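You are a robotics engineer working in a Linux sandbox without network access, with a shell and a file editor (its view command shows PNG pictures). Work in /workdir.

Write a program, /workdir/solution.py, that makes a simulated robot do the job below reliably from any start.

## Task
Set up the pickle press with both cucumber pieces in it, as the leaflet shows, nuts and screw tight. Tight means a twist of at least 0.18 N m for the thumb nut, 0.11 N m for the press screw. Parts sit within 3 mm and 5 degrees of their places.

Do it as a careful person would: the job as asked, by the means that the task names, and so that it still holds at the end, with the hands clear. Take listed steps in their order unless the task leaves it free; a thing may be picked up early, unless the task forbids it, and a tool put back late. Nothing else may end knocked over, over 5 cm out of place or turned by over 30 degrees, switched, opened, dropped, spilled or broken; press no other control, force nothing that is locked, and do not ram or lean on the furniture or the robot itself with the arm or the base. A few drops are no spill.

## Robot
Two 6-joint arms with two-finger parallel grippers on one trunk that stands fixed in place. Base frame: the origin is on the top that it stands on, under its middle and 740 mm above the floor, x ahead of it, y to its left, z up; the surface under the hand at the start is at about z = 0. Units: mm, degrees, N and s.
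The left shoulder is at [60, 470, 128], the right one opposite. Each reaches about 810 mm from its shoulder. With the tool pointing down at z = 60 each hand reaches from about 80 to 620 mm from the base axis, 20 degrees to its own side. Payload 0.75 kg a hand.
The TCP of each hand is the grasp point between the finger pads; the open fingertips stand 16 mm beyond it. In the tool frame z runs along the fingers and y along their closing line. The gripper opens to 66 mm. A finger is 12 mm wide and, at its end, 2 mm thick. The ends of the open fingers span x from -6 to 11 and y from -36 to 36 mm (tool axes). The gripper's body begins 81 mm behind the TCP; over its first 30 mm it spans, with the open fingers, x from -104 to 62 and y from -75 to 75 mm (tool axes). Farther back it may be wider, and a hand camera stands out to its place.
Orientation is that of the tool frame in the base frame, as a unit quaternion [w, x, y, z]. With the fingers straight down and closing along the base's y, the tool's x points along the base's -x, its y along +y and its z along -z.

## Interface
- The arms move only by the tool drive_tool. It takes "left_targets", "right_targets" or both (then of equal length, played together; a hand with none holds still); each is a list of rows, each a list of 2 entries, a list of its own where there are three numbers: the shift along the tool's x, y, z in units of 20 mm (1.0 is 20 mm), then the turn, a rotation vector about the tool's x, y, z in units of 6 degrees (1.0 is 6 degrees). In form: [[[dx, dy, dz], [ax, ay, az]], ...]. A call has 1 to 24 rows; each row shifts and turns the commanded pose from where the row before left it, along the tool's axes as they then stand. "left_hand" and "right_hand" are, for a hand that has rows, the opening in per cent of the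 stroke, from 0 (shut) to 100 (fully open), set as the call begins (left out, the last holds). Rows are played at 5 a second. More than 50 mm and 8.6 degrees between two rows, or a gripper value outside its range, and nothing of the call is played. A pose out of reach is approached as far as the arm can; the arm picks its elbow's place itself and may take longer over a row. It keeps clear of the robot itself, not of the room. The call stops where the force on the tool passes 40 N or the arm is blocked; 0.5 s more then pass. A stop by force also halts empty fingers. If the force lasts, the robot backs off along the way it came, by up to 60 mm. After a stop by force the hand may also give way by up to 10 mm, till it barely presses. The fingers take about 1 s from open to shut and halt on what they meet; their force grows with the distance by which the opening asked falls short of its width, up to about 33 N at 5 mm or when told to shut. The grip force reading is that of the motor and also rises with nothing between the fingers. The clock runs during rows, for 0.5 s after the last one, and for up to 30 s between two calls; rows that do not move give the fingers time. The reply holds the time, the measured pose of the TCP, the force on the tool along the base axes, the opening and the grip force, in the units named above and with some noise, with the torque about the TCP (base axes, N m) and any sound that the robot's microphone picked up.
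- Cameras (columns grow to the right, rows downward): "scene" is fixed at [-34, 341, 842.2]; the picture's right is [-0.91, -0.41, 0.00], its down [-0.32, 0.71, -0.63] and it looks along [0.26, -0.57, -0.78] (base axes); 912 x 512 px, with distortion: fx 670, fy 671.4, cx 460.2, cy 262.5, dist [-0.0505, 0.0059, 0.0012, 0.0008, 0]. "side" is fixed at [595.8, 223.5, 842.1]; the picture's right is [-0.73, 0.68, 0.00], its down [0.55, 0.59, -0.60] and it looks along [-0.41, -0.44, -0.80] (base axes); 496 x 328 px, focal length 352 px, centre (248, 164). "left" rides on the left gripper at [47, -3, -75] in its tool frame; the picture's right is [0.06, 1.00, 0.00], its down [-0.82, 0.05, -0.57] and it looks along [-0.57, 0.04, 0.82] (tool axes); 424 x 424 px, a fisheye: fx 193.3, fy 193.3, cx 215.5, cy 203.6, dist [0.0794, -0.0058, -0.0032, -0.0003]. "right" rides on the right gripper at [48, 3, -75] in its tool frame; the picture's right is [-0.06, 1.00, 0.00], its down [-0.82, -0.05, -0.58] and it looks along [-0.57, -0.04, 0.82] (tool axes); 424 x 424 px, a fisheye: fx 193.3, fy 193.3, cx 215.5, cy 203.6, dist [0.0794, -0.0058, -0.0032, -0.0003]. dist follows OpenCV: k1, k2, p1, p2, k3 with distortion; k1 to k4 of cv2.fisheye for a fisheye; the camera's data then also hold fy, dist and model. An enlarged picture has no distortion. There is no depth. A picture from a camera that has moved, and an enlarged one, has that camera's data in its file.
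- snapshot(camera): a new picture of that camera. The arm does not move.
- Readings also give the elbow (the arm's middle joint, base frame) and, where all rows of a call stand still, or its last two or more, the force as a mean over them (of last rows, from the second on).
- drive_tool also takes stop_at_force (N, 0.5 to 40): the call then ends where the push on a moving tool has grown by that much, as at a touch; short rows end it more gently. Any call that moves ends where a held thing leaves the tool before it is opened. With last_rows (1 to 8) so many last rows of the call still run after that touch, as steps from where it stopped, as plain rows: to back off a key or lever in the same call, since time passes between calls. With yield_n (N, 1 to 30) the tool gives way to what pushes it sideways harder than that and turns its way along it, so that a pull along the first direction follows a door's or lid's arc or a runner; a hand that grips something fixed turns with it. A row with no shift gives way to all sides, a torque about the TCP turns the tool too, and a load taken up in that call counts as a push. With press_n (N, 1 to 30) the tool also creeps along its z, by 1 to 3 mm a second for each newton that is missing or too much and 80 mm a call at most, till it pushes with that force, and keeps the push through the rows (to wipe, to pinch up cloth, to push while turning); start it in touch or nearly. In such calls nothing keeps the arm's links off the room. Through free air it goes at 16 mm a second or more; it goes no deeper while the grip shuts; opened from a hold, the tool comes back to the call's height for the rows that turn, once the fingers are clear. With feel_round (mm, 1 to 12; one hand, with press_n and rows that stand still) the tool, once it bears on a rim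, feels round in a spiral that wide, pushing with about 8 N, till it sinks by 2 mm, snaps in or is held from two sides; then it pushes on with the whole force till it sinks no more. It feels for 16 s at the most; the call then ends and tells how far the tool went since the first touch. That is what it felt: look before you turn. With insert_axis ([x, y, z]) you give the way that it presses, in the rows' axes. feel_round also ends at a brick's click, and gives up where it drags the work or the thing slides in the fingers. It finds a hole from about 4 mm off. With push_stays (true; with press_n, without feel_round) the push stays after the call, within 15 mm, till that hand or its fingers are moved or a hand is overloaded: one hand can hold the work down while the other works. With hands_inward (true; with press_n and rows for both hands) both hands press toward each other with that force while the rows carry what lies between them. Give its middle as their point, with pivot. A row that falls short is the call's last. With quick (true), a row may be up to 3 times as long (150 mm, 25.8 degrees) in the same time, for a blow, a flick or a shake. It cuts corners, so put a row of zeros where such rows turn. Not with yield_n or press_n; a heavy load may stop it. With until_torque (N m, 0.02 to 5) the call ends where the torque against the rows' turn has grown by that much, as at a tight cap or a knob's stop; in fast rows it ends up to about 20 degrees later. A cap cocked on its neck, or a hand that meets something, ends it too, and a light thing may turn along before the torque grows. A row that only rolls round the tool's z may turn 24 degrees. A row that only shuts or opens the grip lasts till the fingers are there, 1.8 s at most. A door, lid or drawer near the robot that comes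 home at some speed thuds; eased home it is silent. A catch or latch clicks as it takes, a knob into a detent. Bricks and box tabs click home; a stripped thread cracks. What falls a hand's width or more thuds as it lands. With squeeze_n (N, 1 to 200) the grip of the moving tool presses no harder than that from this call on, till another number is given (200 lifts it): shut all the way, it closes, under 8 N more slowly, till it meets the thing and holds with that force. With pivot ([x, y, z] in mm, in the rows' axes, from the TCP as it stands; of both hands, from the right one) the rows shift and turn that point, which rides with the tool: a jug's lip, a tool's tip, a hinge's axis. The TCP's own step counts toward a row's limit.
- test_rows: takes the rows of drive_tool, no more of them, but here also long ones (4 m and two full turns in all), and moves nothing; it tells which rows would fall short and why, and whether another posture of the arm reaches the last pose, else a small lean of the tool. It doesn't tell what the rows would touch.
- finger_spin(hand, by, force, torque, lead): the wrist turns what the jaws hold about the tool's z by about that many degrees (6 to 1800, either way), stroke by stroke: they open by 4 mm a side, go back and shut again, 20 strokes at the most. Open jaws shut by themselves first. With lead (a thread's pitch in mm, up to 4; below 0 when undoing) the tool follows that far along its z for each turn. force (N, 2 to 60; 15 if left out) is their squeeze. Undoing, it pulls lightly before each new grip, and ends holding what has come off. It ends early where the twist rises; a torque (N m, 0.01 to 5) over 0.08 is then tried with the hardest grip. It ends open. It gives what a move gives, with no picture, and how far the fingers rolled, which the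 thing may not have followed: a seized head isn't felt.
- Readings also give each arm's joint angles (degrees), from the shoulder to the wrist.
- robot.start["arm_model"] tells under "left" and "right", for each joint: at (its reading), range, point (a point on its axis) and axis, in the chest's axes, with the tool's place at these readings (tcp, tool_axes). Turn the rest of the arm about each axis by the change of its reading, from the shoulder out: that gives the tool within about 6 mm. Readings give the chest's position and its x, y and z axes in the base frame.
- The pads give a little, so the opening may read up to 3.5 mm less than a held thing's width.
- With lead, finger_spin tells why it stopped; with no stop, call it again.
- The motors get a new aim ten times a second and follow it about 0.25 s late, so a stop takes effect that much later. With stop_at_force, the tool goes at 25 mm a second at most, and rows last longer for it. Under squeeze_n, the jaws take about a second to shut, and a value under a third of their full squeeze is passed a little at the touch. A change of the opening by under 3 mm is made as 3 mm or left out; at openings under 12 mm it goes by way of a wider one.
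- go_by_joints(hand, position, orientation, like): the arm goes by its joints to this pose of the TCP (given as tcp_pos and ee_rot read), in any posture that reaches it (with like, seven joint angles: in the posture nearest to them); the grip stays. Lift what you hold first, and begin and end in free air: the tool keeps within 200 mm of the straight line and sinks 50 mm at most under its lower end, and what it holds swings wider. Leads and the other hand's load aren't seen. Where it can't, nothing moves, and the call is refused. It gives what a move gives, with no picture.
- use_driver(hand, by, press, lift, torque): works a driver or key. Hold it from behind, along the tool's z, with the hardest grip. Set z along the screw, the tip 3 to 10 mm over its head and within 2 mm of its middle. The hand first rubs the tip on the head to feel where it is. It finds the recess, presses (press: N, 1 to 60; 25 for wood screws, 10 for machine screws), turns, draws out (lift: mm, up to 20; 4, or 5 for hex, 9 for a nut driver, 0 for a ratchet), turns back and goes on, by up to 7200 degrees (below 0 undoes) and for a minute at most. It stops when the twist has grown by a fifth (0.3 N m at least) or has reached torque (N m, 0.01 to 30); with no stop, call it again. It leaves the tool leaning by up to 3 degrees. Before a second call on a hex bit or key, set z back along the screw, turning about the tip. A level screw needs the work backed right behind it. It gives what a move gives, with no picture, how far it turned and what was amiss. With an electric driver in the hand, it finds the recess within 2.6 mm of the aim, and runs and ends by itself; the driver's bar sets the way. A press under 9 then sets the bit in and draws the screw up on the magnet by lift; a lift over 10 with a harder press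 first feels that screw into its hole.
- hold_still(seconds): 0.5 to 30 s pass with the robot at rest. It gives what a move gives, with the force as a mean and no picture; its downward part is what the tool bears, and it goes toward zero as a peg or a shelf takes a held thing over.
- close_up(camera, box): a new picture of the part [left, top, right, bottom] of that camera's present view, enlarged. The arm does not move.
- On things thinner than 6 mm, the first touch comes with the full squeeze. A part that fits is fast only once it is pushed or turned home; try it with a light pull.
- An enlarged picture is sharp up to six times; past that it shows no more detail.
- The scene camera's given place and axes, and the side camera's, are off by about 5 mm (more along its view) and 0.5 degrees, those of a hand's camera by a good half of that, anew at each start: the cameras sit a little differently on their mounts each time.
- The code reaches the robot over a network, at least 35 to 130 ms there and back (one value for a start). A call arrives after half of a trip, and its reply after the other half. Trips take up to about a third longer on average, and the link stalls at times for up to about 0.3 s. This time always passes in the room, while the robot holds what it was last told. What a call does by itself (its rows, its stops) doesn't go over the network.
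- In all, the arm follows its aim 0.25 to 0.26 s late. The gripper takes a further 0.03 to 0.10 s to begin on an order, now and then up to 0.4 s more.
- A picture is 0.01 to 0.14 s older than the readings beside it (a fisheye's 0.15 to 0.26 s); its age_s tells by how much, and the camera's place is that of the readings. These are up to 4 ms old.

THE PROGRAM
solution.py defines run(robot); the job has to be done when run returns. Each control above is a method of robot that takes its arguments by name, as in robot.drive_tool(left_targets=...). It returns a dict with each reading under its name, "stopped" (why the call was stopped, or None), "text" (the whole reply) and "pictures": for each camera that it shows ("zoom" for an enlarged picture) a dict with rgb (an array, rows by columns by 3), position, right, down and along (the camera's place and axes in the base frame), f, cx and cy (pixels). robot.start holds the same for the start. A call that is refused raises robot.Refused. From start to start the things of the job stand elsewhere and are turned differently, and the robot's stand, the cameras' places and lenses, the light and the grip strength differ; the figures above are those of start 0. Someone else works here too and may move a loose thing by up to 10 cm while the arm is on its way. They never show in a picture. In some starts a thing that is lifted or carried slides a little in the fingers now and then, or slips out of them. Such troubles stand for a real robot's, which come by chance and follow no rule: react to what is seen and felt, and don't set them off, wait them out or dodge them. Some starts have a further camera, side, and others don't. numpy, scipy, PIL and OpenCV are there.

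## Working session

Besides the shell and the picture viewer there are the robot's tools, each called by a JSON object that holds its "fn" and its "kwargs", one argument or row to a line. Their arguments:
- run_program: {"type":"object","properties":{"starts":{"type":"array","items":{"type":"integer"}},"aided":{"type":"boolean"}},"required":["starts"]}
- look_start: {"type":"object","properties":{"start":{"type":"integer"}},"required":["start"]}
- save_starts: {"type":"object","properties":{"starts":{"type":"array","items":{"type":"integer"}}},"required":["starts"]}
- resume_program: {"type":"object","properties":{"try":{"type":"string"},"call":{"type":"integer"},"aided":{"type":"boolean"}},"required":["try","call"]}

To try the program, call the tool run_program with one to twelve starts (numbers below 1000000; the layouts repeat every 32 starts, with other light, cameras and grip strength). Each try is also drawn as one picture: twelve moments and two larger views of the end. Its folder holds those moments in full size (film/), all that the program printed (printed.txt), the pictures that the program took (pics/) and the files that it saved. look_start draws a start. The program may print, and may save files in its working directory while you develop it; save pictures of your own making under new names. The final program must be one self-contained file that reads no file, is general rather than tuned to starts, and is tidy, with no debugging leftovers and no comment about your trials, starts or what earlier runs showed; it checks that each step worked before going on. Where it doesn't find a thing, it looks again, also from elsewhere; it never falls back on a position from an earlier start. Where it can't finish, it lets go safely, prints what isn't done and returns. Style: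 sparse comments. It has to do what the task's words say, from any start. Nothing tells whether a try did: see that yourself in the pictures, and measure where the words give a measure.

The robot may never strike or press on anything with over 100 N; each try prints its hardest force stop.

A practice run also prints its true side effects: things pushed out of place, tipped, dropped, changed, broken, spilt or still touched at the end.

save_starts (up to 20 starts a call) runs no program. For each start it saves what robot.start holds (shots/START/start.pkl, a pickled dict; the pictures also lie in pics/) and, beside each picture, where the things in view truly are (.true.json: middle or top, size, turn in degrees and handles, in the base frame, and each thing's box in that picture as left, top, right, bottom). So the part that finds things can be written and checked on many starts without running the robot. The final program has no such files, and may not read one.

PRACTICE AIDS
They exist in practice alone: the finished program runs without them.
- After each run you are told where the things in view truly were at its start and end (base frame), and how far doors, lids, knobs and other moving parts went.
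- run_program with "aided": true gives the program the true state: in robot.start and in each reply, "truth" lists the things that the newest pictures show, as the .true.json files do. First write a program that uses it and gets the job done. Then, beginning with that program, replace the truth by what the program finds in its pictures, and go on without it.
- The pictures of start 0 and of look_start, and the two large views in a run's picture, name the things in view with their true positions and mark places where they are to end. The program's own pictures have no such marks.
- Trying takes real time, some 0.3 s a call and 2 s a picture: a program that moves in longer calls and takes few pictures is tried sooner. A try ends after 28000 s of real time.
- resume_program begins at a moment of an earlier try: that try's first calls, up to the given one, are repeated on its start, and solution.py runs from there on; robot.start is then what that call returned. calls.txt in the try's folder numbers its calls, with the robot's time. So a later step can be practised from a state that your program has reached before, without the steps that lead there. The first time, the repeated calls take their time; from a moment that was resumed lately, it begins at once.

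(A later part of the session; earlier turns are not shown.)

```bash
cd /workdir && cat src/50_arm.py
```

```text
# ---------------------------------------------------------------- the room

class Room:
    """What is known to stand round the robot."""

    def __init__(self):
        self.parts, self.frame = [], None
        self.fixtures = [Thing("trunk", pose(), solids=[(104, 104, 52, 0, 70, 0, 0), (64, 64, 32, 0, 900, 0, 0)])] + [
            Thing("mount", shift(60, y, 0), solids=[(205, 205, 60, 0, 22, 0, 0), (140, 140, 70, 0, 150, 0, 0),
                                                    (110, 90, 5, 0, 80, -110, 0)]) for y in (-470, 470)]

    def all(self, kind):
        return [t for t in self.parts if t.kind == kind]

    def without(self, *things):
        return [t for t in self.parts if t not in things]

    def edge(self):
        """The room is known to be free only a little beyond the parts and the right arm's mount."""
        return min([t.p[1] for t in self.parts] + [-470]) - 92

    def gaps(self, balls, skip=()):
        """For each obstacle, how far each set of balls keeps from it; the last is the leaflet's possible place."""
        P, r = balls[..., :3], balls[..., 3]
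        x, y, z = np.moveaxis(P, -1, 0)
        gaps = [t.distance(P) for t in self.without(*skip) + self.fixtures]
        gaps.append(y - self.edge())
        fx, fy = self.frame.p[:2] if self.frame else (np.inf, 0)
        gaps.append(np.maximum.reduce([(fx + 88 - x) * 0.89 + z * 0.45, np.abs(y - fy) - 300, z - 270]))
        return np.minimum((np.array(gaps) - r).min(-1), 1e3)


# ---------------------------------------------------------------- moving an arm

STILL = [[0, 0, 0], [0, 0, 0]]
OPEN = 66.0
# By how much a joint's aim has to lead it, going backward and forward; its growth with reach; how far it may vary.
LAG = np.array([(-0.17, -2.22, -0.6, 0, -0.2, 0), (0.14, -0.2, 0.15, 0, -0.2, 0)])
LAG_REACH = np.array([(0, -2.1, 0, 0, 0, 0), (0, -1.1, 0, 0, 0, 0)])
LAG_RANGE = vec(0.25, 0.7, 0.8, 0.3, 0.6, 0.2)
WRIST = np.arange(6) > 2  # these joints stick and slip by coarse steps
ROUGH, FAIR, FINE = vec(2, 2, 3, 2, 2, 2), vec(0.8, 0.8, 1.5, 1, 1, 1), vec(0.4, 0.4, 1.5, 1, 1, 2)


class Arm:
    """One arm. Its joints lag behind their aim by friction and sag, which are learned as it goes."""

    def __init__(self, robot, name, room):
        self.robot, self.name, self.room = robot, name, room
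        self.side = 1 if name == "left" else -1
        self.shoulder = vec(60, 470 * self.side, 128)
        self.held = self.grasp = self.gain = None
        self.read(robot.start)
        self.rig = Rig(self.shoulder, inv(chain(self.shoulder, self.q)[0]) @ camera_pose(robot.start["pictures"][name]))
        self.aim, self.aim_known = self.q.copy(), False
        self.lag, self.way = LAG.copy(), np.zeros(6)

    def read(self, reply):
        self.reply, self.width = reply, float(reply[self.name + "_gripper_width"])
        self.force, self.twist = vec(*reply[self.name + "_force"]), reply[self.name + "_ft_torque"][2]
        q = np.delete(reply[self.name + "_joint angles"], 2) * vec(-self.side, 1, 1, -self.side, 1, -self.side)
        tcp = pose(reply[self.name + "_tcp_pos"], Rotation.from_quat(np.roll(reply[self.name + "_ee_rot"], -1)).as_matrix())
        J = twists(self.shoulder, q)
        self.q = q + np.linalg.solve(J.T @ J + np.eye(6), J.T @ between(chain(self.shoulder, q)[0], tcp))
        if self.held:
            self.held.T = self.T @ inv(self.grasp)

    @property
    def T(self):
        return self.rig.tool(self.q)

    def reaches(self, T, margin=0.0):
        q = self.rig.solve(T)
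        return bool(np.all((q > Q_LOW + margin) & (q < Q_HIGH - margin))) and self.elbow_room(q) > 0

    def elbow_room(self, q):
        """How far the top of the upper arm, which swings back for near poses, keeps from the room's edge."""
        return self.shoulder[1] + UPPER * np.sin(np.radians(q[1])) * np.sin(np.radians(q[0])) - 32 - self.room.edge()

    def balls(self, q, load):
        """The hand with its load and the forearm, as balls."""
        T, _, points = chain(self.shoulder, q + self.rig.offsets(q))
        centres = np.vstack([apply(T, load[:, :3]), np.linspace(points[3], points[2], 5)[1:]])
        return np.column_stack([centres, np.r_[load[:, 3], 28, 28, 28, 35]])

    def load(self, width):
        if not self.held:
            return hand_balls(width)
        skin = apply(inv(self.grasp), self.held.skin())
        return np.vstack([hand_balls(width), np.column_stack([skin, np.zeros(len(skin))])])

    def drive(self, rows, opening=None, **options):
        """Tells whether all the rows were played."""
        if opening is not None:
            options[self.name + "_hand"] = float(np.clip(100 * opening / OPEN, 0, 100))
        for first in range(0, len(rows), 24):
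            self.read(self.robot.drive_tool(**{self.name + "_targets": rows[first:first + 24]}, **options))
            if self.reply["stopped"] or "out of reach" in self.reply["text"]:
                self.forget_aim()
                return False
        return True

    def lags(self, q):
        return self.lag + LAG_REACH * self.rig.levers(q)[0]

    def forget_aim(self):
        self.aim, self.aim_known, self.way = self.q + self.lags(self.q).mean(0), False, np.zeros(6)

    def regain_aim(self):
        """In free air: gives the arm an absolute aim again."""
        if not self.aim_known:
            aim = self.q + self.lags(self.q).mean(0)
            T = chain(self.shoulder, aim)[0]
            try:
                reply = self.robot.go_by_joints(
                    hand=self.name, position=T[:3, 3].tolist(), like=list(self.reply[self.name + "_joint angles"]),
                    orientation=np.roll(Rotation.from_matrix(T[:3, :3]).as_quat(), 1).tolist())
            except self.robot.Refused:
                return
            self.aim, self.aim_known = aim, True
            self.read(reply)

    def rows_along(self, aims, pace):
        """Rows that take the aim through these joint angles, at no more than pace mm a row."""
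        dense = [self.aim]
        for q in aims:
            dense += list(np.linspace(dense[-1], q, 2 + int(np.abs(q - dense[-1]).max() / 3))[1:])
        poses = [chain(self.shoulder, q)[0] for q in dense]
        steps = np.array([between(A, B) for A, B in zip(poses, poses[1:])])
        cost = np.max([norm(steps[:, :3], axis=1) / pace, norm(steps[:, 3:], axis=1) / 7.5,
                       np.abs(np.diff(dense, axis=0)).max(1) / 9], axis=0)
        total = np.r_[0, np.cumsum(cost + 1e-9)]
        rows, A = [], poses[0]
        for s in np.linspace(0, total[-1], 2 + int(total[-1]))[1:]:
            B = chain(self.shoulder, np.array([np.interp(s, total, column) for column in np.transpose(dense)]))[0]
            step, A = inv(A) @ B, B
            rows.append([(step[:3, 3] / 20).tolist(), (rotvec(step) / 6).tolist()])
        self.aim = dense[-1]
        return rows

    def leading_rows(self, legs, pace):
        """Rows that take the joints through the legs' angles; also which joints they use, and where these end."""
        at, used, rows = self.q.copy(), WRIST.copy(), []
        for leg in legs:
            aims = []
            for q in leg:
                moves = np.abs(q - at) > 0.02
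                self.way[moves], at[moves] = np.sign(q - at)[moves], q[moves]
                used |= moves
                aims.append(np.where(used, at + np.choose(self.way > 0, self.lags(at)), self.aim))
            rows += self.rows_along(aims, pace) + [STILL]
        return rows, used, at

    def resting_rows(self, T):
        """Rows that aim at the middle of the friction, so that the arm stays at T without creeping."""
        q = self.rig.solve(T)
        self.way = np.zeros(6)
        return self.rows_along([q + self.lags(q).mean(0)], 20)

    def rolling_rows(self, by):
        count = 1 + int(abs(by) / 23.5)
        self.aim = self.aim + vec(0, 0, 0, 0, 0, by)
        return [[[0, 0, 0], [0, 0, by / count / 6]]] * count

    def play(self, legs, pace=40, still=2, learn=True, **options):
        rows, used, at = self.leading_rows(legs, pace)
        if not self.drive(rows + [STILL] * (still - 1), **options):
            return False
        if learn and self.aim_known:
            share = np.where(WRIST, 0.25, 0.8 * used * np.array([self.way < 0, self.way > 0]))
            self.lag = np.clip(self.lag + share * (at - self.q), LAG - LAG_RANGE, LAG + LAG_RANGE)
        return True

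    def line(self, A, B):
        steps = 1 + int(max(norm(between(A, B)[:3]) / 8, norm(between(A, B)[3:]) / 4))
        return [self.rig.solve(self.within_reach(blend(A, B, s))) for s in np.linspace(0, 1, steps + 1)[1:]]

    def within_reach(self, T, bend=Q_LOW[2]):
        """T, moved toward the shoulder or away from it as far as the arm needs."""
        inward = np.r_[unit((self.shoulder - T[:3, 3] + HAND * T[:3, 2])[:2]), 0]
        for _ in range(200):
            q = self.rig.solve(T)
            if q[2] > bend and self.elbow_room(q) > 0:
                break
            T = shift(*inward * (1.5 if q[2] <= bend else -3)) @ T
        return T

    def leaning(self, T):
        """T, leaned about the TCP as far as the arm needs to reach it with ease."""
        axis = np.cross(unit((T[:3, 3] - self.shoulder) * (1, 1, 0)), (0, 0, 1))
        poses = [nudge(T, np.r_[0, 0, 0, axis * lean]) for lean in sorted(range(-30, 31, 3), key=abs)]
        return next((P for P in poses if self.reaches(P, 8)), self.within_reach(T))

    def go(self, *poses, **options):
        return self.play([self.line(A, B) for A, B in zip((self.T,) + poses, poses)], **options)

    def miss(self, T, tip):
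        """The twist that is lacking to T, and the twist that each joint gives, both at a point of the tool."""
        J, lever = twists(self.shoulder, self.q), self.T[:3, :3] @ tip
        J[:3] += np.radians(np.cross(J[3:].T, lever)).T
        return between(self.T @ pose(tip), T @ pose(tip)), J

    def settle(self, T, tolerance, rounds=6, tip=vec(0, 0, 16)):
        """Small moves, each by those joints that promise the least error, until the tool is at T."""
        for left in range(rounds, -1, -1):
            error, J = self.miss(T, tip)
            error, J, options = error / tolerance, J / tolerance[:, None], []
            if np.abs(error).max() < 1 or not left:
                return bool(np.abs(error).max() < 1)
            for use in itertools.product((0, 1), repeat=6):
                K = J * use
                dq = np.linalg.solve(K.T @ K + 1e-3 * np.eye(6), K.T @ error)
                jitter = np.where(WRIST, 0.15, 0.04 + 0.08 * np.ptp(LAG, axis=0) * (dq * self.way < 0))
                options.append((norm(error - K @ dq) ** 2 + norm(K * jitter) ** 2, dq))
            if not self.play([[self.q + min(options[1:], key=lambda o: o[0])[1]]]):
                return False

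    def dip(self, T, tip):
        """The leg of a short move of a point of the tool to its place in T, with the wrist held still."""
        error, J = self.miss(T, tip)
        step = np.r_[np.linalg.solve(J[:3, :3], error[:3]), 0, 0, 0]
        return [self.q + step * share for share in (0.5, 1)]

    def sink(self, T, tip=vec(0, 0, 16), near=2.5):
        """Goes down to T, pushing harder while it stays short; tells whether it got there."""
        for more in (0, 3, 7):
            if -self.miss(T, tip)[0][2] < near or not self.play([self.dip(shift(z=-more) @ T, tip)], pace=5, learn=False):
                break
        return -self.miss(T, tip)[0][2] < near

    def rolled(self, T):
        """T, turned about its z to where the last joint stands now."""
        return T @ turn(z=self.q[5] - self.rig.solve(T)[5])

    def route(self, T, width):
        """The lowest way up, over and down to T that keeps clear of everything."""
        here, load, best = self.T, self.load(width), None
        for z in np.arange(min(max(here[2, 3], T[2, 3]), 260), 345, 20):
            A, B = (self.within_reach(shift(z=max(0, z - P[2, 3])) @ P, Q_LOW[2] + 10) for P in (here, T))
            a, b = self.rig.solve(A), self.rig.solve(B)
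            over = list(np.linspace(a, b, 2 + int(np.abs(b - a).max() / 3)))[1:]
            legs = [self.line(here, A)] * int(apart(here, A) + A[2, 3] - here[2, 3] > 3) + [over]
            legs += [self.line(B, T)] * int(norm(between(B, T)) > 0.01)
            path = [self.q] + [q for leg in legs for q in leg]
            balls = np.array([self.balls(q, load) for q in path])
            gaps = np.vstack([self.room.gaps(balls, [self.held]), (balls[..., 2] - balls[..., 3]).min(1)])
            need = np.minimum(24, np.minimum(gaps[:, 0], gaps[:, -1]) - 3)
            lack = max((need - gaps.min(1)).max(), 10 * np.max(path[1:] - Q_HIGH), -5 - min(map(self.elbow_room, path)))
            if best is None or lack < best[0] - 1:
                best = lack, legs
            if lack <= 0:
                break
        return best[1]

    def travel(self, T, opening=None, still=2):
        """Goes to T through free air, more slowly after a stop; it ends early where it loses its load."""
        width = self.width
        for pace in (32 if self.held else 45, 20, 12):
            self.regain_aim()
            if self.play(self.route(T, max(self.width, opening or 0)), pace, still, opening=opening):
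                return
            if self.held and self.width < width / 2:
                return
            self.lift(30, pace=15, learn=False)
        raise Failed(f"the {self.name} arm is held up on its way")

    def lift(self, height, **options):
        return self.go(shift(z=height) @ self.T, **options)

    def fingers(self, opening, **options):
        self.drive([STILL] * 2, opening, **options)

    def look(self):
        view = View(self.robot.snapshot(camera=self.name)["pictures"][self.name], self.rig, self.q, self.width)
        self.gain = view.gain
        return view

    def magnify(self, view, points):
        """An enlarged picture of that part of the view which holds the points."""
        uv = np.clip(view.project(points), 0, view.size - 1)
        half = np.clip(np.ptp(uv, axis=0).max() / 2 + 8, 36, 150)
        middle = np.clip((uv.min(0) + uv.max(0)) / 2, half, view.size - 1 - half)
        reply = self.robot.close_up(camera=self.name, box=[int(v) for v in np.r_[middle - half, middle + half]])
        return View(reply["pictures"]["zoom"], self.rig, self.q, self.width, self.gain)

    def vantage(self, point, distance, yaw=0.0, sway=0.0):
        """A clear pose with the point in the open part of the picture; the tool leans if it has to."""
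        outward, load = heading(point - self.shoulder), self.load(OPEN)
        for lean, extra, more in itertools.product(sorted(range(-35, 50, 7), key=abs), (0, 40), (0, 30, -30)):
            R = turn(z=outward) @ turn(y=-lean) @ turn(x=sway) @ turn(z=yaw + more) @ DOWN
            T = pose(point) @ R @ shift(-35, 0, -distance - extra)
            if self.reaches(T, 8) and self.room.gaps(self.balls(self.rig.solve(T), load), [self.held]).min() > 15:
                return T
        return None
```

```bash
cd /workdir && cat src/70_plan.py src/80_handle.py
```

```text
# ---------------------------------------------------------------- choosing grips

HOVER = 50.0
LEANS = ((0, 0), (16, 4), (-16, 4), (28, 8), (-28, 8))

# G is the tool's pose in the part's frame; a grip that is not final serves only to move the part elsewhere.
Grip = namedtuple("Grip", "G opening width cost final")
Move = namedtuple("Move", "cost arm grip goal final")


def pinch(x, y, z, yaw, lean):
    """The tool from above with its fingertips at this place, leaning about the closing line."""
    return flat(x, y, z + 0.09 * abs(lean), yaw) @ DOWN @ shift(z=-4) @ turn(y=lean) @ shift(z=-12)


def standing(thing):
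    return thing.T[2, 2] > 0.8


def unrolled(thing):
    """The pose of a lying cucumber or screw with its y axis level."""
    axis = thing.T[:3, 2]
    if thing.kind == "cucumber":
        return flat(*thing.p, heading(axis)) @ turn(y=tilt(thing.T))
    if thing.kind == "screw" and not standing(thing):
        return flat(*thing.p, heading(-axis)) @ turn(y=-tilt(thing.T))
    return thing.T


def grips_of(thing):
    kind, rounds, grips = thing.kind, range(0, 360, 20), []
    if kind == "screw" and standing(thing):
        return [Grip(pinch(0, 0, 2 - KNOB_HALF, yaw, 0), 60, 40, 0, True) for yaw in rounds]
    for lean, cost in LEANS + ((4, 2), (-4, 2)) * (kind == "nut"):
        if kind == "dish":
            walls = [(x, s * (DISH_W - DISH_WALL) / 2, 0, abs(x) / 10) for s in (-1, 1) for x in (-20, 0, 20)]
            walls += [(s * (DISH_L - DISH_WALL) / 2, 0, 90, 12) for s in (-1, 1)]
            grips += [Grip(pinch(x, y, DISH_H - 24, yaw + flip, lean), 26, DISH_WALL, cost + more, True)
                      for x, y, yaw, more in walls for flip in (0, 180)]
        elif kind == "cucumber":
            grips += [Grip(turn(y=-90) @ turn(x=roll) @ pinch(x, 0, -7, flip, lean), opening, 30,
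                           cost + abs(x) / 6 + abs(roll) / 5 + (48 - opening) / 3, True)
                      for x in (0, -25, 25) for flip in (0, 180) for roll, opening in ((0, 48), (0, 38), (15, 40), (-15, 40))]
        elif kind == "yoke":
            grips += [Grip(turn(z=flip) @ pinch(x, 0, 3, 0, lean), 52, 34, cost + abs(x - 20) / 8, True)
                      for x in (-45, -20, 0, 20, 45) for flip in (0, 180)]
        elif kind == "screw":
            grips += [Grip(turn(y=90) @ turn(z=yaw) @ DOWN @ turn(y=lean) @ shift(-3, 0, 0), 60, 40,
                           cost if yaw == 0 or lean <= 0 else (28 - lean) / 4, yaw == 180 and lean > 0) for yaw in (0, 180)]
        else:
            grips += [Grip(pinch(0, 0, 12 if kind == "lid" else 5, yaw, lean), 46, 28, cost, kind == "lid" or abs(lean) < 5)
                      for yaw in rounds]
    return grips


def awkwardness(arm, T, opening, skip, comfort=12.0):
    """What speaks against a pose of the hand; infinite if it cannot be taken."""
    if not arm.reaches(T) or not arm.reaches(shift(z=6) @ T):
        return np.inf
    q = arm.rig.solve(T)
    balls = arm.balls(q, hand_balls(opening))
    gaps, body = arm.room.gaps(balls, skip), balls[balls[:, 3] > 0]
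    tight = min(gaps[:-1].min(), (body[:, 2] - body[:, 3]).min() - 6)
    if tight < 0.5:
        return np.inf
    limits = np.minimum(q - Q_LOW, Q_HIGH - q)
    return (18 * max(0, 1 - tight / comfort) ** 2 + max(0, 15 - gaps[-1]) / 4 + np.maximum(0, 12 - limits).sum() / 3
            + max(0, 15 - arm.elbow_room(q)) / 4 + abs(q[5]) / 90)


def free_spots(room, thing):
    """Places on the table where the thing has room, the best first."""
    skin, spots = thing.skin(), []
    base = {"cucumber": shift(z=CUCUMBER_R) @ turn(y=90), "screw": shift(z=21) @ turn(y=-90)}.get(thing.kind, pose())
    turned = [turn(z=yaw) @ base for yaw in ((0,) if thing.kind == "nut" else range(0, 360, 30))]
    balls = np.array([np.column_stack([apply(T, skin), np.zeros(len(skin))]) for T in turned])
    for x, y in itertools.product(range(130, 450, 25), range(-400, 260, 25)):
        for T, gap in zip(turned, room.gaps(balls + (x, y, 0, 0), [thing]).min(0)):
            if gap > 9:
                spots.append((max(0, 40 - gap) / 3 + norm(thing.p[:2] - (x, y)) / 150, shift(x, y) @ T))
    return sorted(spots, key=lambda s: s[0])


def plan(arms, room, thing, goals):
    """The next move of a part: straight to one of its goals, or to a spot from where that can be done."""
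    thing.T = unrolled(thing)
    skip, comfort = (room.all("cucumber"), 3) if thing.kind == "cucumber" else ([thing], 12)
    starts, ends, moves = [], [], []
    for arm, grip in itertools.product(arms, grips_of(thing)):
        start = grip.cost + awkwardness(arm, thing.T @ grip.G, grip.opening, [thing])
        costs = [awkwardness(arm, goal @ grip.G, grip.width + 4, skip, comfort) for goal in goals if grip.final] or [np.inf]
        starts.append((start, arm, grip))
        ends.append((min(costs) + grip.cost, arm, grip))
        moves.append(Move(start + min(costs), arm, grip, goals[np.argmin(costs)], True))
    best = min(moves, key=lambda m: m.cost)
    starts, ends = (sorted((o for o in options if o[0] < np.inf), key=lambda o: o[0])[:40] for options in (starts, ends))

    def cheapest(options, spot):
        found = np.inf, None, None
        for cost, arm, grip in options:
            if cost < found[0] and norm(spot[:2, 3] - arm.shoulder[:2]) < 680:
                found = min(found, (cost + awkwardness(arm, spot @ grip.G, grip.opening, [thing]), arm, grip),
                            key=lambda o: o[0])
        return found

    if starts and ends and best.cost > 18 + ends[0][0]:
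        tried = 0
        for cost, spot in free_spots(room, thing):
            if tried > 40 or 14 + cost + starts[0][0] + ends[0][0] > best.cost:
                break
            second = cheapest(ends, spot)[0]
            first, arm, grip = cheapest(starts, spot) if second < np.inf else (np.inf, None, None)
            tried += first < np.inf
            best = min(best, Move(14 + cost + first + second, arm, grip, spot, False), key=lambda m: m.cost)
    if best.cost == np.inf:
        raise Failed(f"no hand can bring the {thing.kind} to its place")
    return best


# ---------------------------------------------------------------- picking and placing

IN_HAND = vec(1.5, 0.8, 0.8, 1.0, 1.5, 1.5)
SLID = vec(6, 1.5, 6, 6, 15, 6)
FOLLOW = vec(6, 6, 1.5, 0.3, 0.3, 3)
TRIALS = ((0, 0), (0, 0), (1, 1), (-1, -1), (1, -1), (-1, 1))


class Handler(Survey):
    """Takes parts from where they lie to where they belong."""

    def __init__(self, robot):
        super().__init__(robot)
        self.placed = []

    def use(self, arm):
        for other in self.arms:
            if other is not arm:
                self.park(other)

    def refit(self, views, thing, guesses=None, axes=np.eye(3)):
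        """Fits the thing anew from guesses (pose, spread, reach); a later one has to do clearly better to count."""
        best, others = None, self.room.without(thing)
        for T, sigma, reach in guesses or [(thing.T, thing.sigma, 8)]:
            trial = Thing(thing.kind, T, sigma)
            trial.axes = axes
            fit(views, [trial], np.geomspace(reach, 1.1, 2 + int(np.log2(reach))), others)
            if best is None or trial.seen > 1.15 * best.seen:
                best = trial
        thing.support, thing.seen = best.support, best.seen
        if best.support < 0.45 or best.seen < 12:
            return False
        thing.T = best.T
        return True

    def spot(self, thing, views, area):
        """Looks for a loose part in these views."""
        others = self.room.without(thing)
        for found in find(thing.kind, views, others, area)[:1]:
            if found.support > 0.5:
                thing.T, thing.sigma = found.T, found.sigma
                return True
        return False

    def search(self, thing, arm):
        """Looks for a part that has gone: near its last place first, then all over the table."""
        for yaw in (0, 70, -70):
            T = arm.vantage(thing.p * (1, 1, 0), 240, yaw)
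            if T is not None:
                arm.travel(T, OPEN, still=4)
                if self.spot(thing, [arm.look()], around(thing.p, 200)):
                    return
        for seeker in sorted(self.arms, key=lambda a: a is not arm):
            self.use(seeker)
            if self.spot(thing, [self.lookout(seeker, *place) for place in LOOKOUTS], TABLE):
                return
        raise Failed(f"the {thing.kind} was not found")

    def refresh(self, view, but):
        """Follows the loose things in a view that may have been moved."""
        for thing in self.room.without(self.room.frame, *self.placed, *but):
            uv = view.project(apply(thing.T, thing.skin()))
            if (view.inside(uv) & (sample(view.mask, uv[:, None])[:, 0] == 0)).mean() > 0.7 and apart(view.T, thing.T) < 260:
                trial = Thing(thing.kind, thing.T, thing.sigma)
                fit([view], [trial], (4, 2), self.room.without(thing))
                if trial.support < 0.35:
                    self.spot(thing, [view], around(thing.p, 140))

    def close_look(self, arm, thing):
        wide = arm.look()
        return [wide, arm.magnify(wide, apply(thing.T, thing.skin()))]

    def pick(self, arm, thing, grip):
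        self.use(arm)
        planned = thing.T
        arm.travel(arm.within_reach(thing.T @ grip.G @ shift(z=-HOVER)), OPEN, still=4)
        views = self.close_look(arm, thing)
        if not self.refit(views, thing):
            if not self.spot(thing, views[:1], around(thing.p, 150)):
                self.search(thing, arm)
            raise Retry
        self.refresh(views[0], [thing])
        T = thing.T @ grip.G
        if apart(planned, thing.T) > 6 or awkwardness(arm, T, grip.opening, [thing]) == np.inf:
            raise Retry
        above = arm.within_reach(T @ shift(z=-min(HOVER, apply(thing.T, thing.skin())[:, 2].max() - T[2, 3] + 22)))
        arm.go(above, opening=grip.opening)
        arm.settle(above, vec(1.5, 1.5, 6, 2, 2, 2), 3)
        free = arm.go(T, pace=15) and norm(between(arm.T, T)[:3]) < 9
        if not (free and (arm.settle(T, vec(1.4, 1.4, 2, 2, 2, 2), 2) or arm.sink(T))):
            arm.go(arm.within_reach(T @ shift(z=-HOVER)), learn=False)
            raise Retry
        arm.fingers(0, squeeze_n=200)
        if not self.holds(arm, grip):
            self.let_go(arm, grip)
            raise Retry
        inside = inv(arm.T) @ thing.T
        inside[1, 3] -= apply(inside, grip.G[:3, 3])[1]
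        arm.held, arm.grasp = thing, inv(inside)
        if thing in self.placed:
            self.placed.remove(thing)

    @staticmethod
    def holds(arm, grip):
        return grip.width - 8 < arm.width < grip.width + 5

    def let_go(self, arm, grip, room=12.0):
        """Opens the fingers and draws them off the part."""
        arm.held = None
        arm.fingers(max(grip.width, arm.width) + room)
        arm.go(arm.within_reach(arm.T @ shift(z=-HOVER)), pace=25, learn=False)

    def lose(self, arm, grip):
        thing = arm.held
        arm.held = None
        arm.fingers(OPEN)
        self.search(thing, arm)
        raise Retry

    def inspect(self, arm, grip):
        """Measures how the part sits in the fingers; returns the wide view."""
        thing = arm.held
        if not self.holds(arm, grip):
            self.lose(arm, grip)
        views = self.close_look(arm, thing)
        if self.refit(views, thing, [(thing.T, IN_HAND, 3), (thing.T, SLID, 12)], arm.T[:3, :3]):
            arm.grasp = inv(thing.T) @ arm.T
        elif grip.width < 8:
            self.lose(arm, grip)
        return views[0]

    def carry(self, arm, grip, goal, height, aside=0.0):
        """Takes the held part to this height over a goal, aside so as not to hide it, and looks at it there."""
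        arm.lift(12, pace=15, learn=False, still=1)
        if self.holds(arm, grip):
            arm.travel(arm.leaning(shift(z=height) @ goal @ arm.grasp @ shift(-aside)), still=4)
        return self.inspect(arm, grip)

    def lower(self, arm, goal, entry, tolerance):
        """Lets the part down to its goal, lined up where it enters, this much higher; gives the height that is left."""
        T, thing = goal @ arm.grasp, arm.held
        tip = apply(inv(arm.grasp), (0, 0, SCREW_TIP * (thing.kind == "screw")))
        over = shift(z=max(entry + 5, thing.p[2] - goal[2, 3])) @ T
        arm.go(*[over] * bool(apart(over, arm.T) > 5), shift(z=entry + 5) @ T, pace=15)
        arm.settle(shift(z=entry + 4) @ T, tolerance, tip=tip)
        if arm.sink(shift(z=max(entry - 6, -1.5)) @ T, tip, 3) and entry > 8:
            if entry > 12:
                arm.go(shift(z=-1) @ T, pace=6, learn=False)
            arm.sink(shift(z=-1) @ T, tip, 3)
        return thing.p[2] - goal[2, 3]

    def follow_frame(self, views):
        """Refits the frame as this hand sees it from here; what is built on it goes along. Gives the change."""
        frame = self.room.frame
        before = frame.T
        self.refit(views, frame, [(frame.T, FOLLOW, 6), (frame.T, FOLLOW * (3, 3, 1, 1, 1, 3), 20)])
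        change = frame.T @ inv(before)
        for thing in self.placed:
            thing.T = change @ thing.T
        return change

    def build_in(self, arm, grip, goal, height, entry, tolerance, near=3.0, aside=0.0):
        """Takes the held part down to its goal on the frame, lifting it to look anew where it catches; gives the goal."""
        thing = arm.held
        for offset in TRIALS:
            views = [self.carry(arm, grip, goal, height, aside)]
            if aside:
                views.append(arm.magnify(views[0], apply(goal, thing.skin())))
            goal = self.follow_frame(views) @ goal
            left = self.lower(arm, shift(*offset) @ goal, entry, tolerance)
            if not self.holds(arm, grip):
                self.lose(arm, grip)
            if left < near:
                return goal
        raise Failed(f"the {thing.kind} does not go into its place")

    def set_aside(self, arm, grip, goal):
        thing = arm.held
        self.refresh(self.carry(arm, grip, goal, 25), [thing])
        self.lower(arm, goal, 2, ROUGH)
        self.let_go(arm, grip)
        thing.T = goal

    def bring(self, thing, goals, put):
        """Moves the thing until put, which sets it down and checks it, is content."""
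        for _ in range(10):
            try:
                move = plan(self.arms, self.room, thing, goals())
                self.pick(move.arm, thing, move.grip)
                if not move.final:
                    self.set_aside(move.arm, move.grip, move.goal)
                elif put(move.arm, move.grip, move.goal):
                    self.placed.append(thing)
                    return
            except Retry:
                continue
        raise Failed(f"the {thing.kind} could not be put in its place")
```

```bash
cd /workdir && cat src/85_thread.py src/90_steps.py src/60_survey.py
```

```text
# ---------------------------------------------------------------- turning threads

SWEEP, ROLL_STIFFNESS = 162.0, 0.19
PAD = vec(0, 0, 11)

# Height of the pads' middle on the part, the fingers' opening, the part's width, its pitch, and the twist to give it.
Thread = namedtuple("Thread", "level opening width pitch twist")
THREADS = {"nut": Thread(11.5, 44, 28, 1.25, 0.33), "screw": Thread(-2, 56, 40, 1.5, 0.22)}


class Turner(Handler):
    """Runs a nut or screw down its thread, stroke by stroke."""

    @staticmethod
    def axle(arm, thing):
        """The hand's pose on the part, as upright as the arm can reach."""
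        middle = thing.p + (0, 0, THREADS[thing.kind].level)
        for lean in range(0, 10, 2):
            T = flat(*middle, heading(middle - arm.shoulder)) @ turn(y=-lean) @ DOWN @ pose(-PAD)
            if arm.reaches(shift(z=4) @ T, 2):
                break
        return arm.rolled(T)

    def regrip(self, arm, thing, roll, squeeze):
        """Opens, rolls the hand back, looks where the part is and takes it again."""
        thread, arm.held = THREADS[thing.kind], None
        if not arm.aim_known:
            arm.fingers(thread.opening)
            arm.regain_aim()
        rows = [STILL] + arm.resting_rows(shift(z=1) @ self.axle(arm, thing))
        arm.drive(rows + arm.rolling_rows(roll - arm.aim[5]) + [STILL], thread.opening)
        self.refit([arm.look()], thing, [(flat(*thing.p, 0), vec(3, 3, 1.5, 0.3, 0.3, 0.1), 5)])
        arm.settle(self.axle(arm, thing), vec(2, 2, 2.5, 2, 2, 9), 2, PAD)
        arm.drive([STILL] + arm.leading_rows([arm.dip(shift(z=-thread.pitch) @ arm.T, PAD)], 20)[0], 0, squeeze_n=squeeze)
        return self.holds(arm, thread)

    @staticmethod
    def stroke(arm, thing):
        """One sweep of the wrist; tells whether it went all the way."""
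        begin = arm.q[5]
        free = arm.drive(arm.rolling_rows(SWEEP - arm.aim[5]), until_torque=0.12)
        thing.T = shift(z=THREADS[thing.kind].pitch * (begin - arm.q[5]) / 360) @ thing.T
        return free

    @staticmethod
    def tighten(arm, thing):
        """Turns on by small steps until the wrist feels the twist; tells whether it did."""
        wanted, felt = THREADS[thing.kind].twist, 0.0
        slack = arm.aim[5] - arm.q[5]
        while arm.aim[5] < 90 and arm.drive(arm.rolling_rows(1.5 + 4 * max(0, 1 - felt / wanted) ** 2)):
            felt = max(0, arm.twist + ROLL_STIFFNESS * (arm.aim[5] - arm.q[5] - slack)) / 2
            if felt > wanted:
                return True
        return False

    def screw_down(self, arm, thing, strokes):
        """Begins with the part in the fingers, on its thread."""
        arm.held = None
        for _ in range(strokes):
            if not self.stroke(arm, thing) and self.regrip(arm, thing, 0, 200) and self.tighten(arm, thing):
                return True
            if not any(self.regrip(arm, thing, -SWEEP, 12) for _ in range(2)):
                break
        return False


# ---------------------------------------------------------------- the leaflet's steps

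SEATED, ASKEW = vec(3, 3, 0.5, 0.3, 0.3, 3), vec(6, 6, 6, 5, 5, 6)


class Job(Turner):
    def one(self, kind):
        return self.room.all(kind)[0]

    def check(self, arm, thing, goal, sigma=SEATED):
        """Looks at a part that has been set down, and tells how far off its goal it lies."""
        arm.go(arm.within_reach(shift(z=20) @ arm.T), opening=OPEN, still=4)
        views = self.close_look(arm, thing)
        goal = self.follow_frame(views[:1]) @ goal
        if not self.refit(views, thing, [(goal, sigma, 8), (thing.T, ASKEW, 12)]):
            self.search(thing, arm)
        return between(goal, thing.T)

    def seat_dish(self):
        dish = self.one("dish")

        def put(arm, grip, goal):
            goal = self.build_in(arm, grip, goal, 25, SEAT_TOP - SEAT_Z, FAIR * (0.9, 0.9, 1, 1, 1, 0.6), 8)
            self.let_go(arm, grip, 18)
            off = self.check(arm, dish, goal)
            return norm(off[:2]) < 2.8 and off[2] < 3 and norm(off[3:]) < 2.5

        self.bring(dish, lambda: halves(self.room.frame.T @ shift(z=SEAT_Z)), put)

    def load_cucumbers(self):
        dish = self.one("dish")
        for cucumber in self.room.all("cucumber"):
            def goals():
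                first = [apply(inv(dish.T), t.p)[1] for t in self.placed if t.kind == "cucumber"]
                sides = [-np.copysign(1, first[0])] if first else [-1, 1]
                return [dish.T @ shift(0, 17 * s, DISH_FLOOR + CUCUMBER_R + 4) @ turn(x=s * roll) @ turn(z=flip) @ turn(y=90)
                        for s in sides for roll in (10, 24, 38) for flip in (0, 180)]

            def put(arm, grip, goal):
                goal = self.build_in(arm, grip, goal, 62, 46, FAIR * 1.6, 14)
                self.let_go(arm, grip, 5)
                self.check(arm, cucumber, goal, vec(8, 8, 3, 4, 4, 8))
                x, y, z = apply(inv(dish.T), cucumber.p)
                return abs(x) < 20 and abs(y) < 30 and z < DISH_FLOOR + CUCUMBER_R + 5

            self.bring(cucumber, goals, put)

    def lay_lid(self):
        dish, lid = self.one("dish"), self.one("lid")

        def put(arm, grip, goal):
            goal = self.build_in(arm, grip, goal, 35, 17, FAIR, 6)
            self.let_go(arm, grip)
            off = self.check(arm, lid, goal)
            return norm(off[:2]) < 3 and off[2] < 4 and norm(off[3:]) < 5

        self.bring(lid, lambda: halves(dish.T @ shift(z=DISH_FLOOR + 2 * CUCUMBER_R)), put)

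    def fit_yoke(self):
        yoke = self.one("yoke")

        def put(arm, grip, goal):
            goal = self.build_in(arm, grip, goal, 55, STUD_TOP - SHOULDER_Z, FINE * (1.2, 1.2, 1, 0.7, 0.7, 0.17), 12)
            self.let_go(arm, grip)
            off = self.check(arm, yoke, goal)
            return norm(off[:2]) < 3 and off[2] < 3 and norm(off[3:]) < 3

        self.bring(yoke, lambda: halves(self.room.frame.T @ shift(z=SHOULDER_Z)), put)

    def tighten_nuts(self):
        frame = self.room.frame
        for nut in self.room.all("nut"):
            def goals():
                first = [apply(inv(frame.T), t.p)[0] for t in self.placed if t.kind == "nut"]
                sides = [-np.copysign(1, first[0])] if first else [-1, 1]
                return [frame.T @ flat(POST_X * s, 0, NUT_START, yaw) for s in sides for yaw in range(0, 360, 45)]

            def put(arm, grip, goal):
                nut.T = self.build_in(arm, grip, goal, 30, STUD_TOP - NUT_START, FINE * 1.2, 4.5, 20)
                tight = self.screw_down(arm, nut, 12)
                self.let_go(arm, grip, 18)
                return tight

            self.bring(nut, goals, put)

    def stand_screw(self):
        screw = self.one("screw")

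        def put(arm, grip, goal):
            return True

        self.bring(screw, lambda: [self.room.frame.T @ flat(0, 0, SHOULDER_Z + YOKE_H - SCREW_TIP - 10, yaw) for yaw in range(0, 360, 15)], put)


# ---------------------------------------------------------------- getting to know the table

WANTED = (("cucumber", 2), ("board", 1), ("screw", 1), ("yoke", 1), ("lid", 1), ("stand", 1), ("nut", 2), ("dish", 1),
          ("cartridge", 1))
SLACK = vec(0.15, 0.15, 0.15, 0.06, 0.06, 0.06)
# Places to look at (x, y toward the arm's own side, the hand's turn) so that the whole table is seen.
LOOKOUTS = ((310, 300, -30), (370, 430, 50), (180, 290, 0), (150, 140, -30), (330, 130, 20))


class Survey:
    """Finds the parts, and with them how each arm and camera truly lies."""

    def __init__(self, robot):
        self.robot, self.room = robot, Room()
        self.arms = [Arm(robot, name, self.room) for name in ("right", "left")]
        self.views = []

    @staticmethod
    def lookout(arm, x, y, yaw):
        arm.travel(arm.vantage(vec(x, y * arm.side, 0), 270, -yaw * arm.side), OPEN, still=4)
        return arm.look()

    @staticmethod
    def park(arm):
        T = shift(300, 390 * arm.side, 290) @ DOWN
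        if norm(between(arm.T, T)[:3]) > 40:
            arm.travel(T, OPEN)

    @staticmethod
    def locate_camera(arm, wide):
        """Takes the camera's place on the hand from where the open fingers show."""
        for _ in range(3):
            view = arm.magnify(wide, apply(wide.tool, [(4, y, 16) for y in (-42, 42)]))
            fingers = Fingers(view)
            fit([view], [fingers], (10, 6, 3, 1.5, 1))
            if fingers.support > 0.7:
                arm.rig.x[8:11] -= (inv(view.tool) @ fingers.T)[:3, 3]
                arm.rig.mean[8:11], arm.rig.sigma[8:11] = arm.rig.x[8:11], 0.4
                break
            arm.go(arm.T @ turn(z=25), still=4)
        wide.place()
        wide.mask = wide.finger_mask()

    def sight_frame(self, view):
        area = around(self.room.frame.p, 220) if self.room.frame else TABLE
        for score, x, y, yaw in candidates("frame", [view], (), area, 0, 2):
            frame = Thing("frame", flat(x, y, 0, yaw), vec(30, 30, 20, 5, 5, 20))
            fit([view], [frame], (20, 12, 6, 3, 2))
            if score > 0.5 and frame.support > 0.8 and frame.seen > 110:
                return frame
        return None

    def add_frame_view(self, view):
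        """Lays the view onto the frame, then lets the arm's figures take up the difference."""
        seen, room = self.sight_frame(view), self.room
        if seen is None:
            return False
        if room.frame is None:
            room.frame = Thing("frame", flat(*seen.p[:2], 0, heading(seen.T[:3, 0])))
            room.parts.append(room.frame)
        view.slack = between(view.T, room.frame.T @ inv(nearest(halves(seen.T), room.frame.T)) @ view.T)
        view.place()
        self.views.append(view)
        fit(self.views, [room.frame], (3, 2), slack=SLACK, calibrate=True)
        return True

    def calibrate(self, arm):
        spare = []
        for place in LOOKOUTS:
            spare.append(self.lookout(arm, *place))
            if len(spare) == 1:
                self.locate_camera(arm, spare[0])
            if self.room.frame or self.add_frame_view(spare[-1]):
                break
        else:
            raise Failed("the press frame was not found")
        good = 0
        for yaw, sway, distance in ((0, 0, 250), (65, 16, 230), (-65, -16, 230), (-20, 20, 210), (20, -20, 270),
                                    (90, 0, 260), (-90, 0, 260), (0, 0, 300)):
            T = arm.vantage(self.room.frame.p, distance, yaw, sway)
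            if T is not None and good < 5 and T[2, 3] > 170:
                arm.travel(T, still=4)
                good += self.add_frame_view(arm.look())
        if good < 3:
            raise Failed(f"the {arm.name} hand's camera did not get a clear view of the frame")
        spare += [self.lookout(arm, *place) for place in LOOKOUTS[len(spare):][::-1]]
        self.park(arm)
        return [v for v in spare if v not in self.views]

    def survey(self):
        for arm in self.arms:
            self.park(arm)
        spare = [view for arm in self.arms for view in self.calibrate(arm)]
        for view in spare:
            view.place()
        self.views += spare
        room = self.room
        for kind, count in WANTED:
            for _ in range(count):
                room.parts += find(kind, self.views, room.parts, count=3)[:1]
        marks = [t for t in room.parts if t.kind in ("frame", "dish", "lid", "yoke", "stand", "cucumber") and t.support > 0.5]
        fit(self.views, marks, (6, 3, 2, 1.5), room.parts, SLACK, calibrate=True)
        for thing in room.without(*marks):
            fit(best_views(self.views, thing, 4), [thing], (6, 3, 2), room.parts)
```

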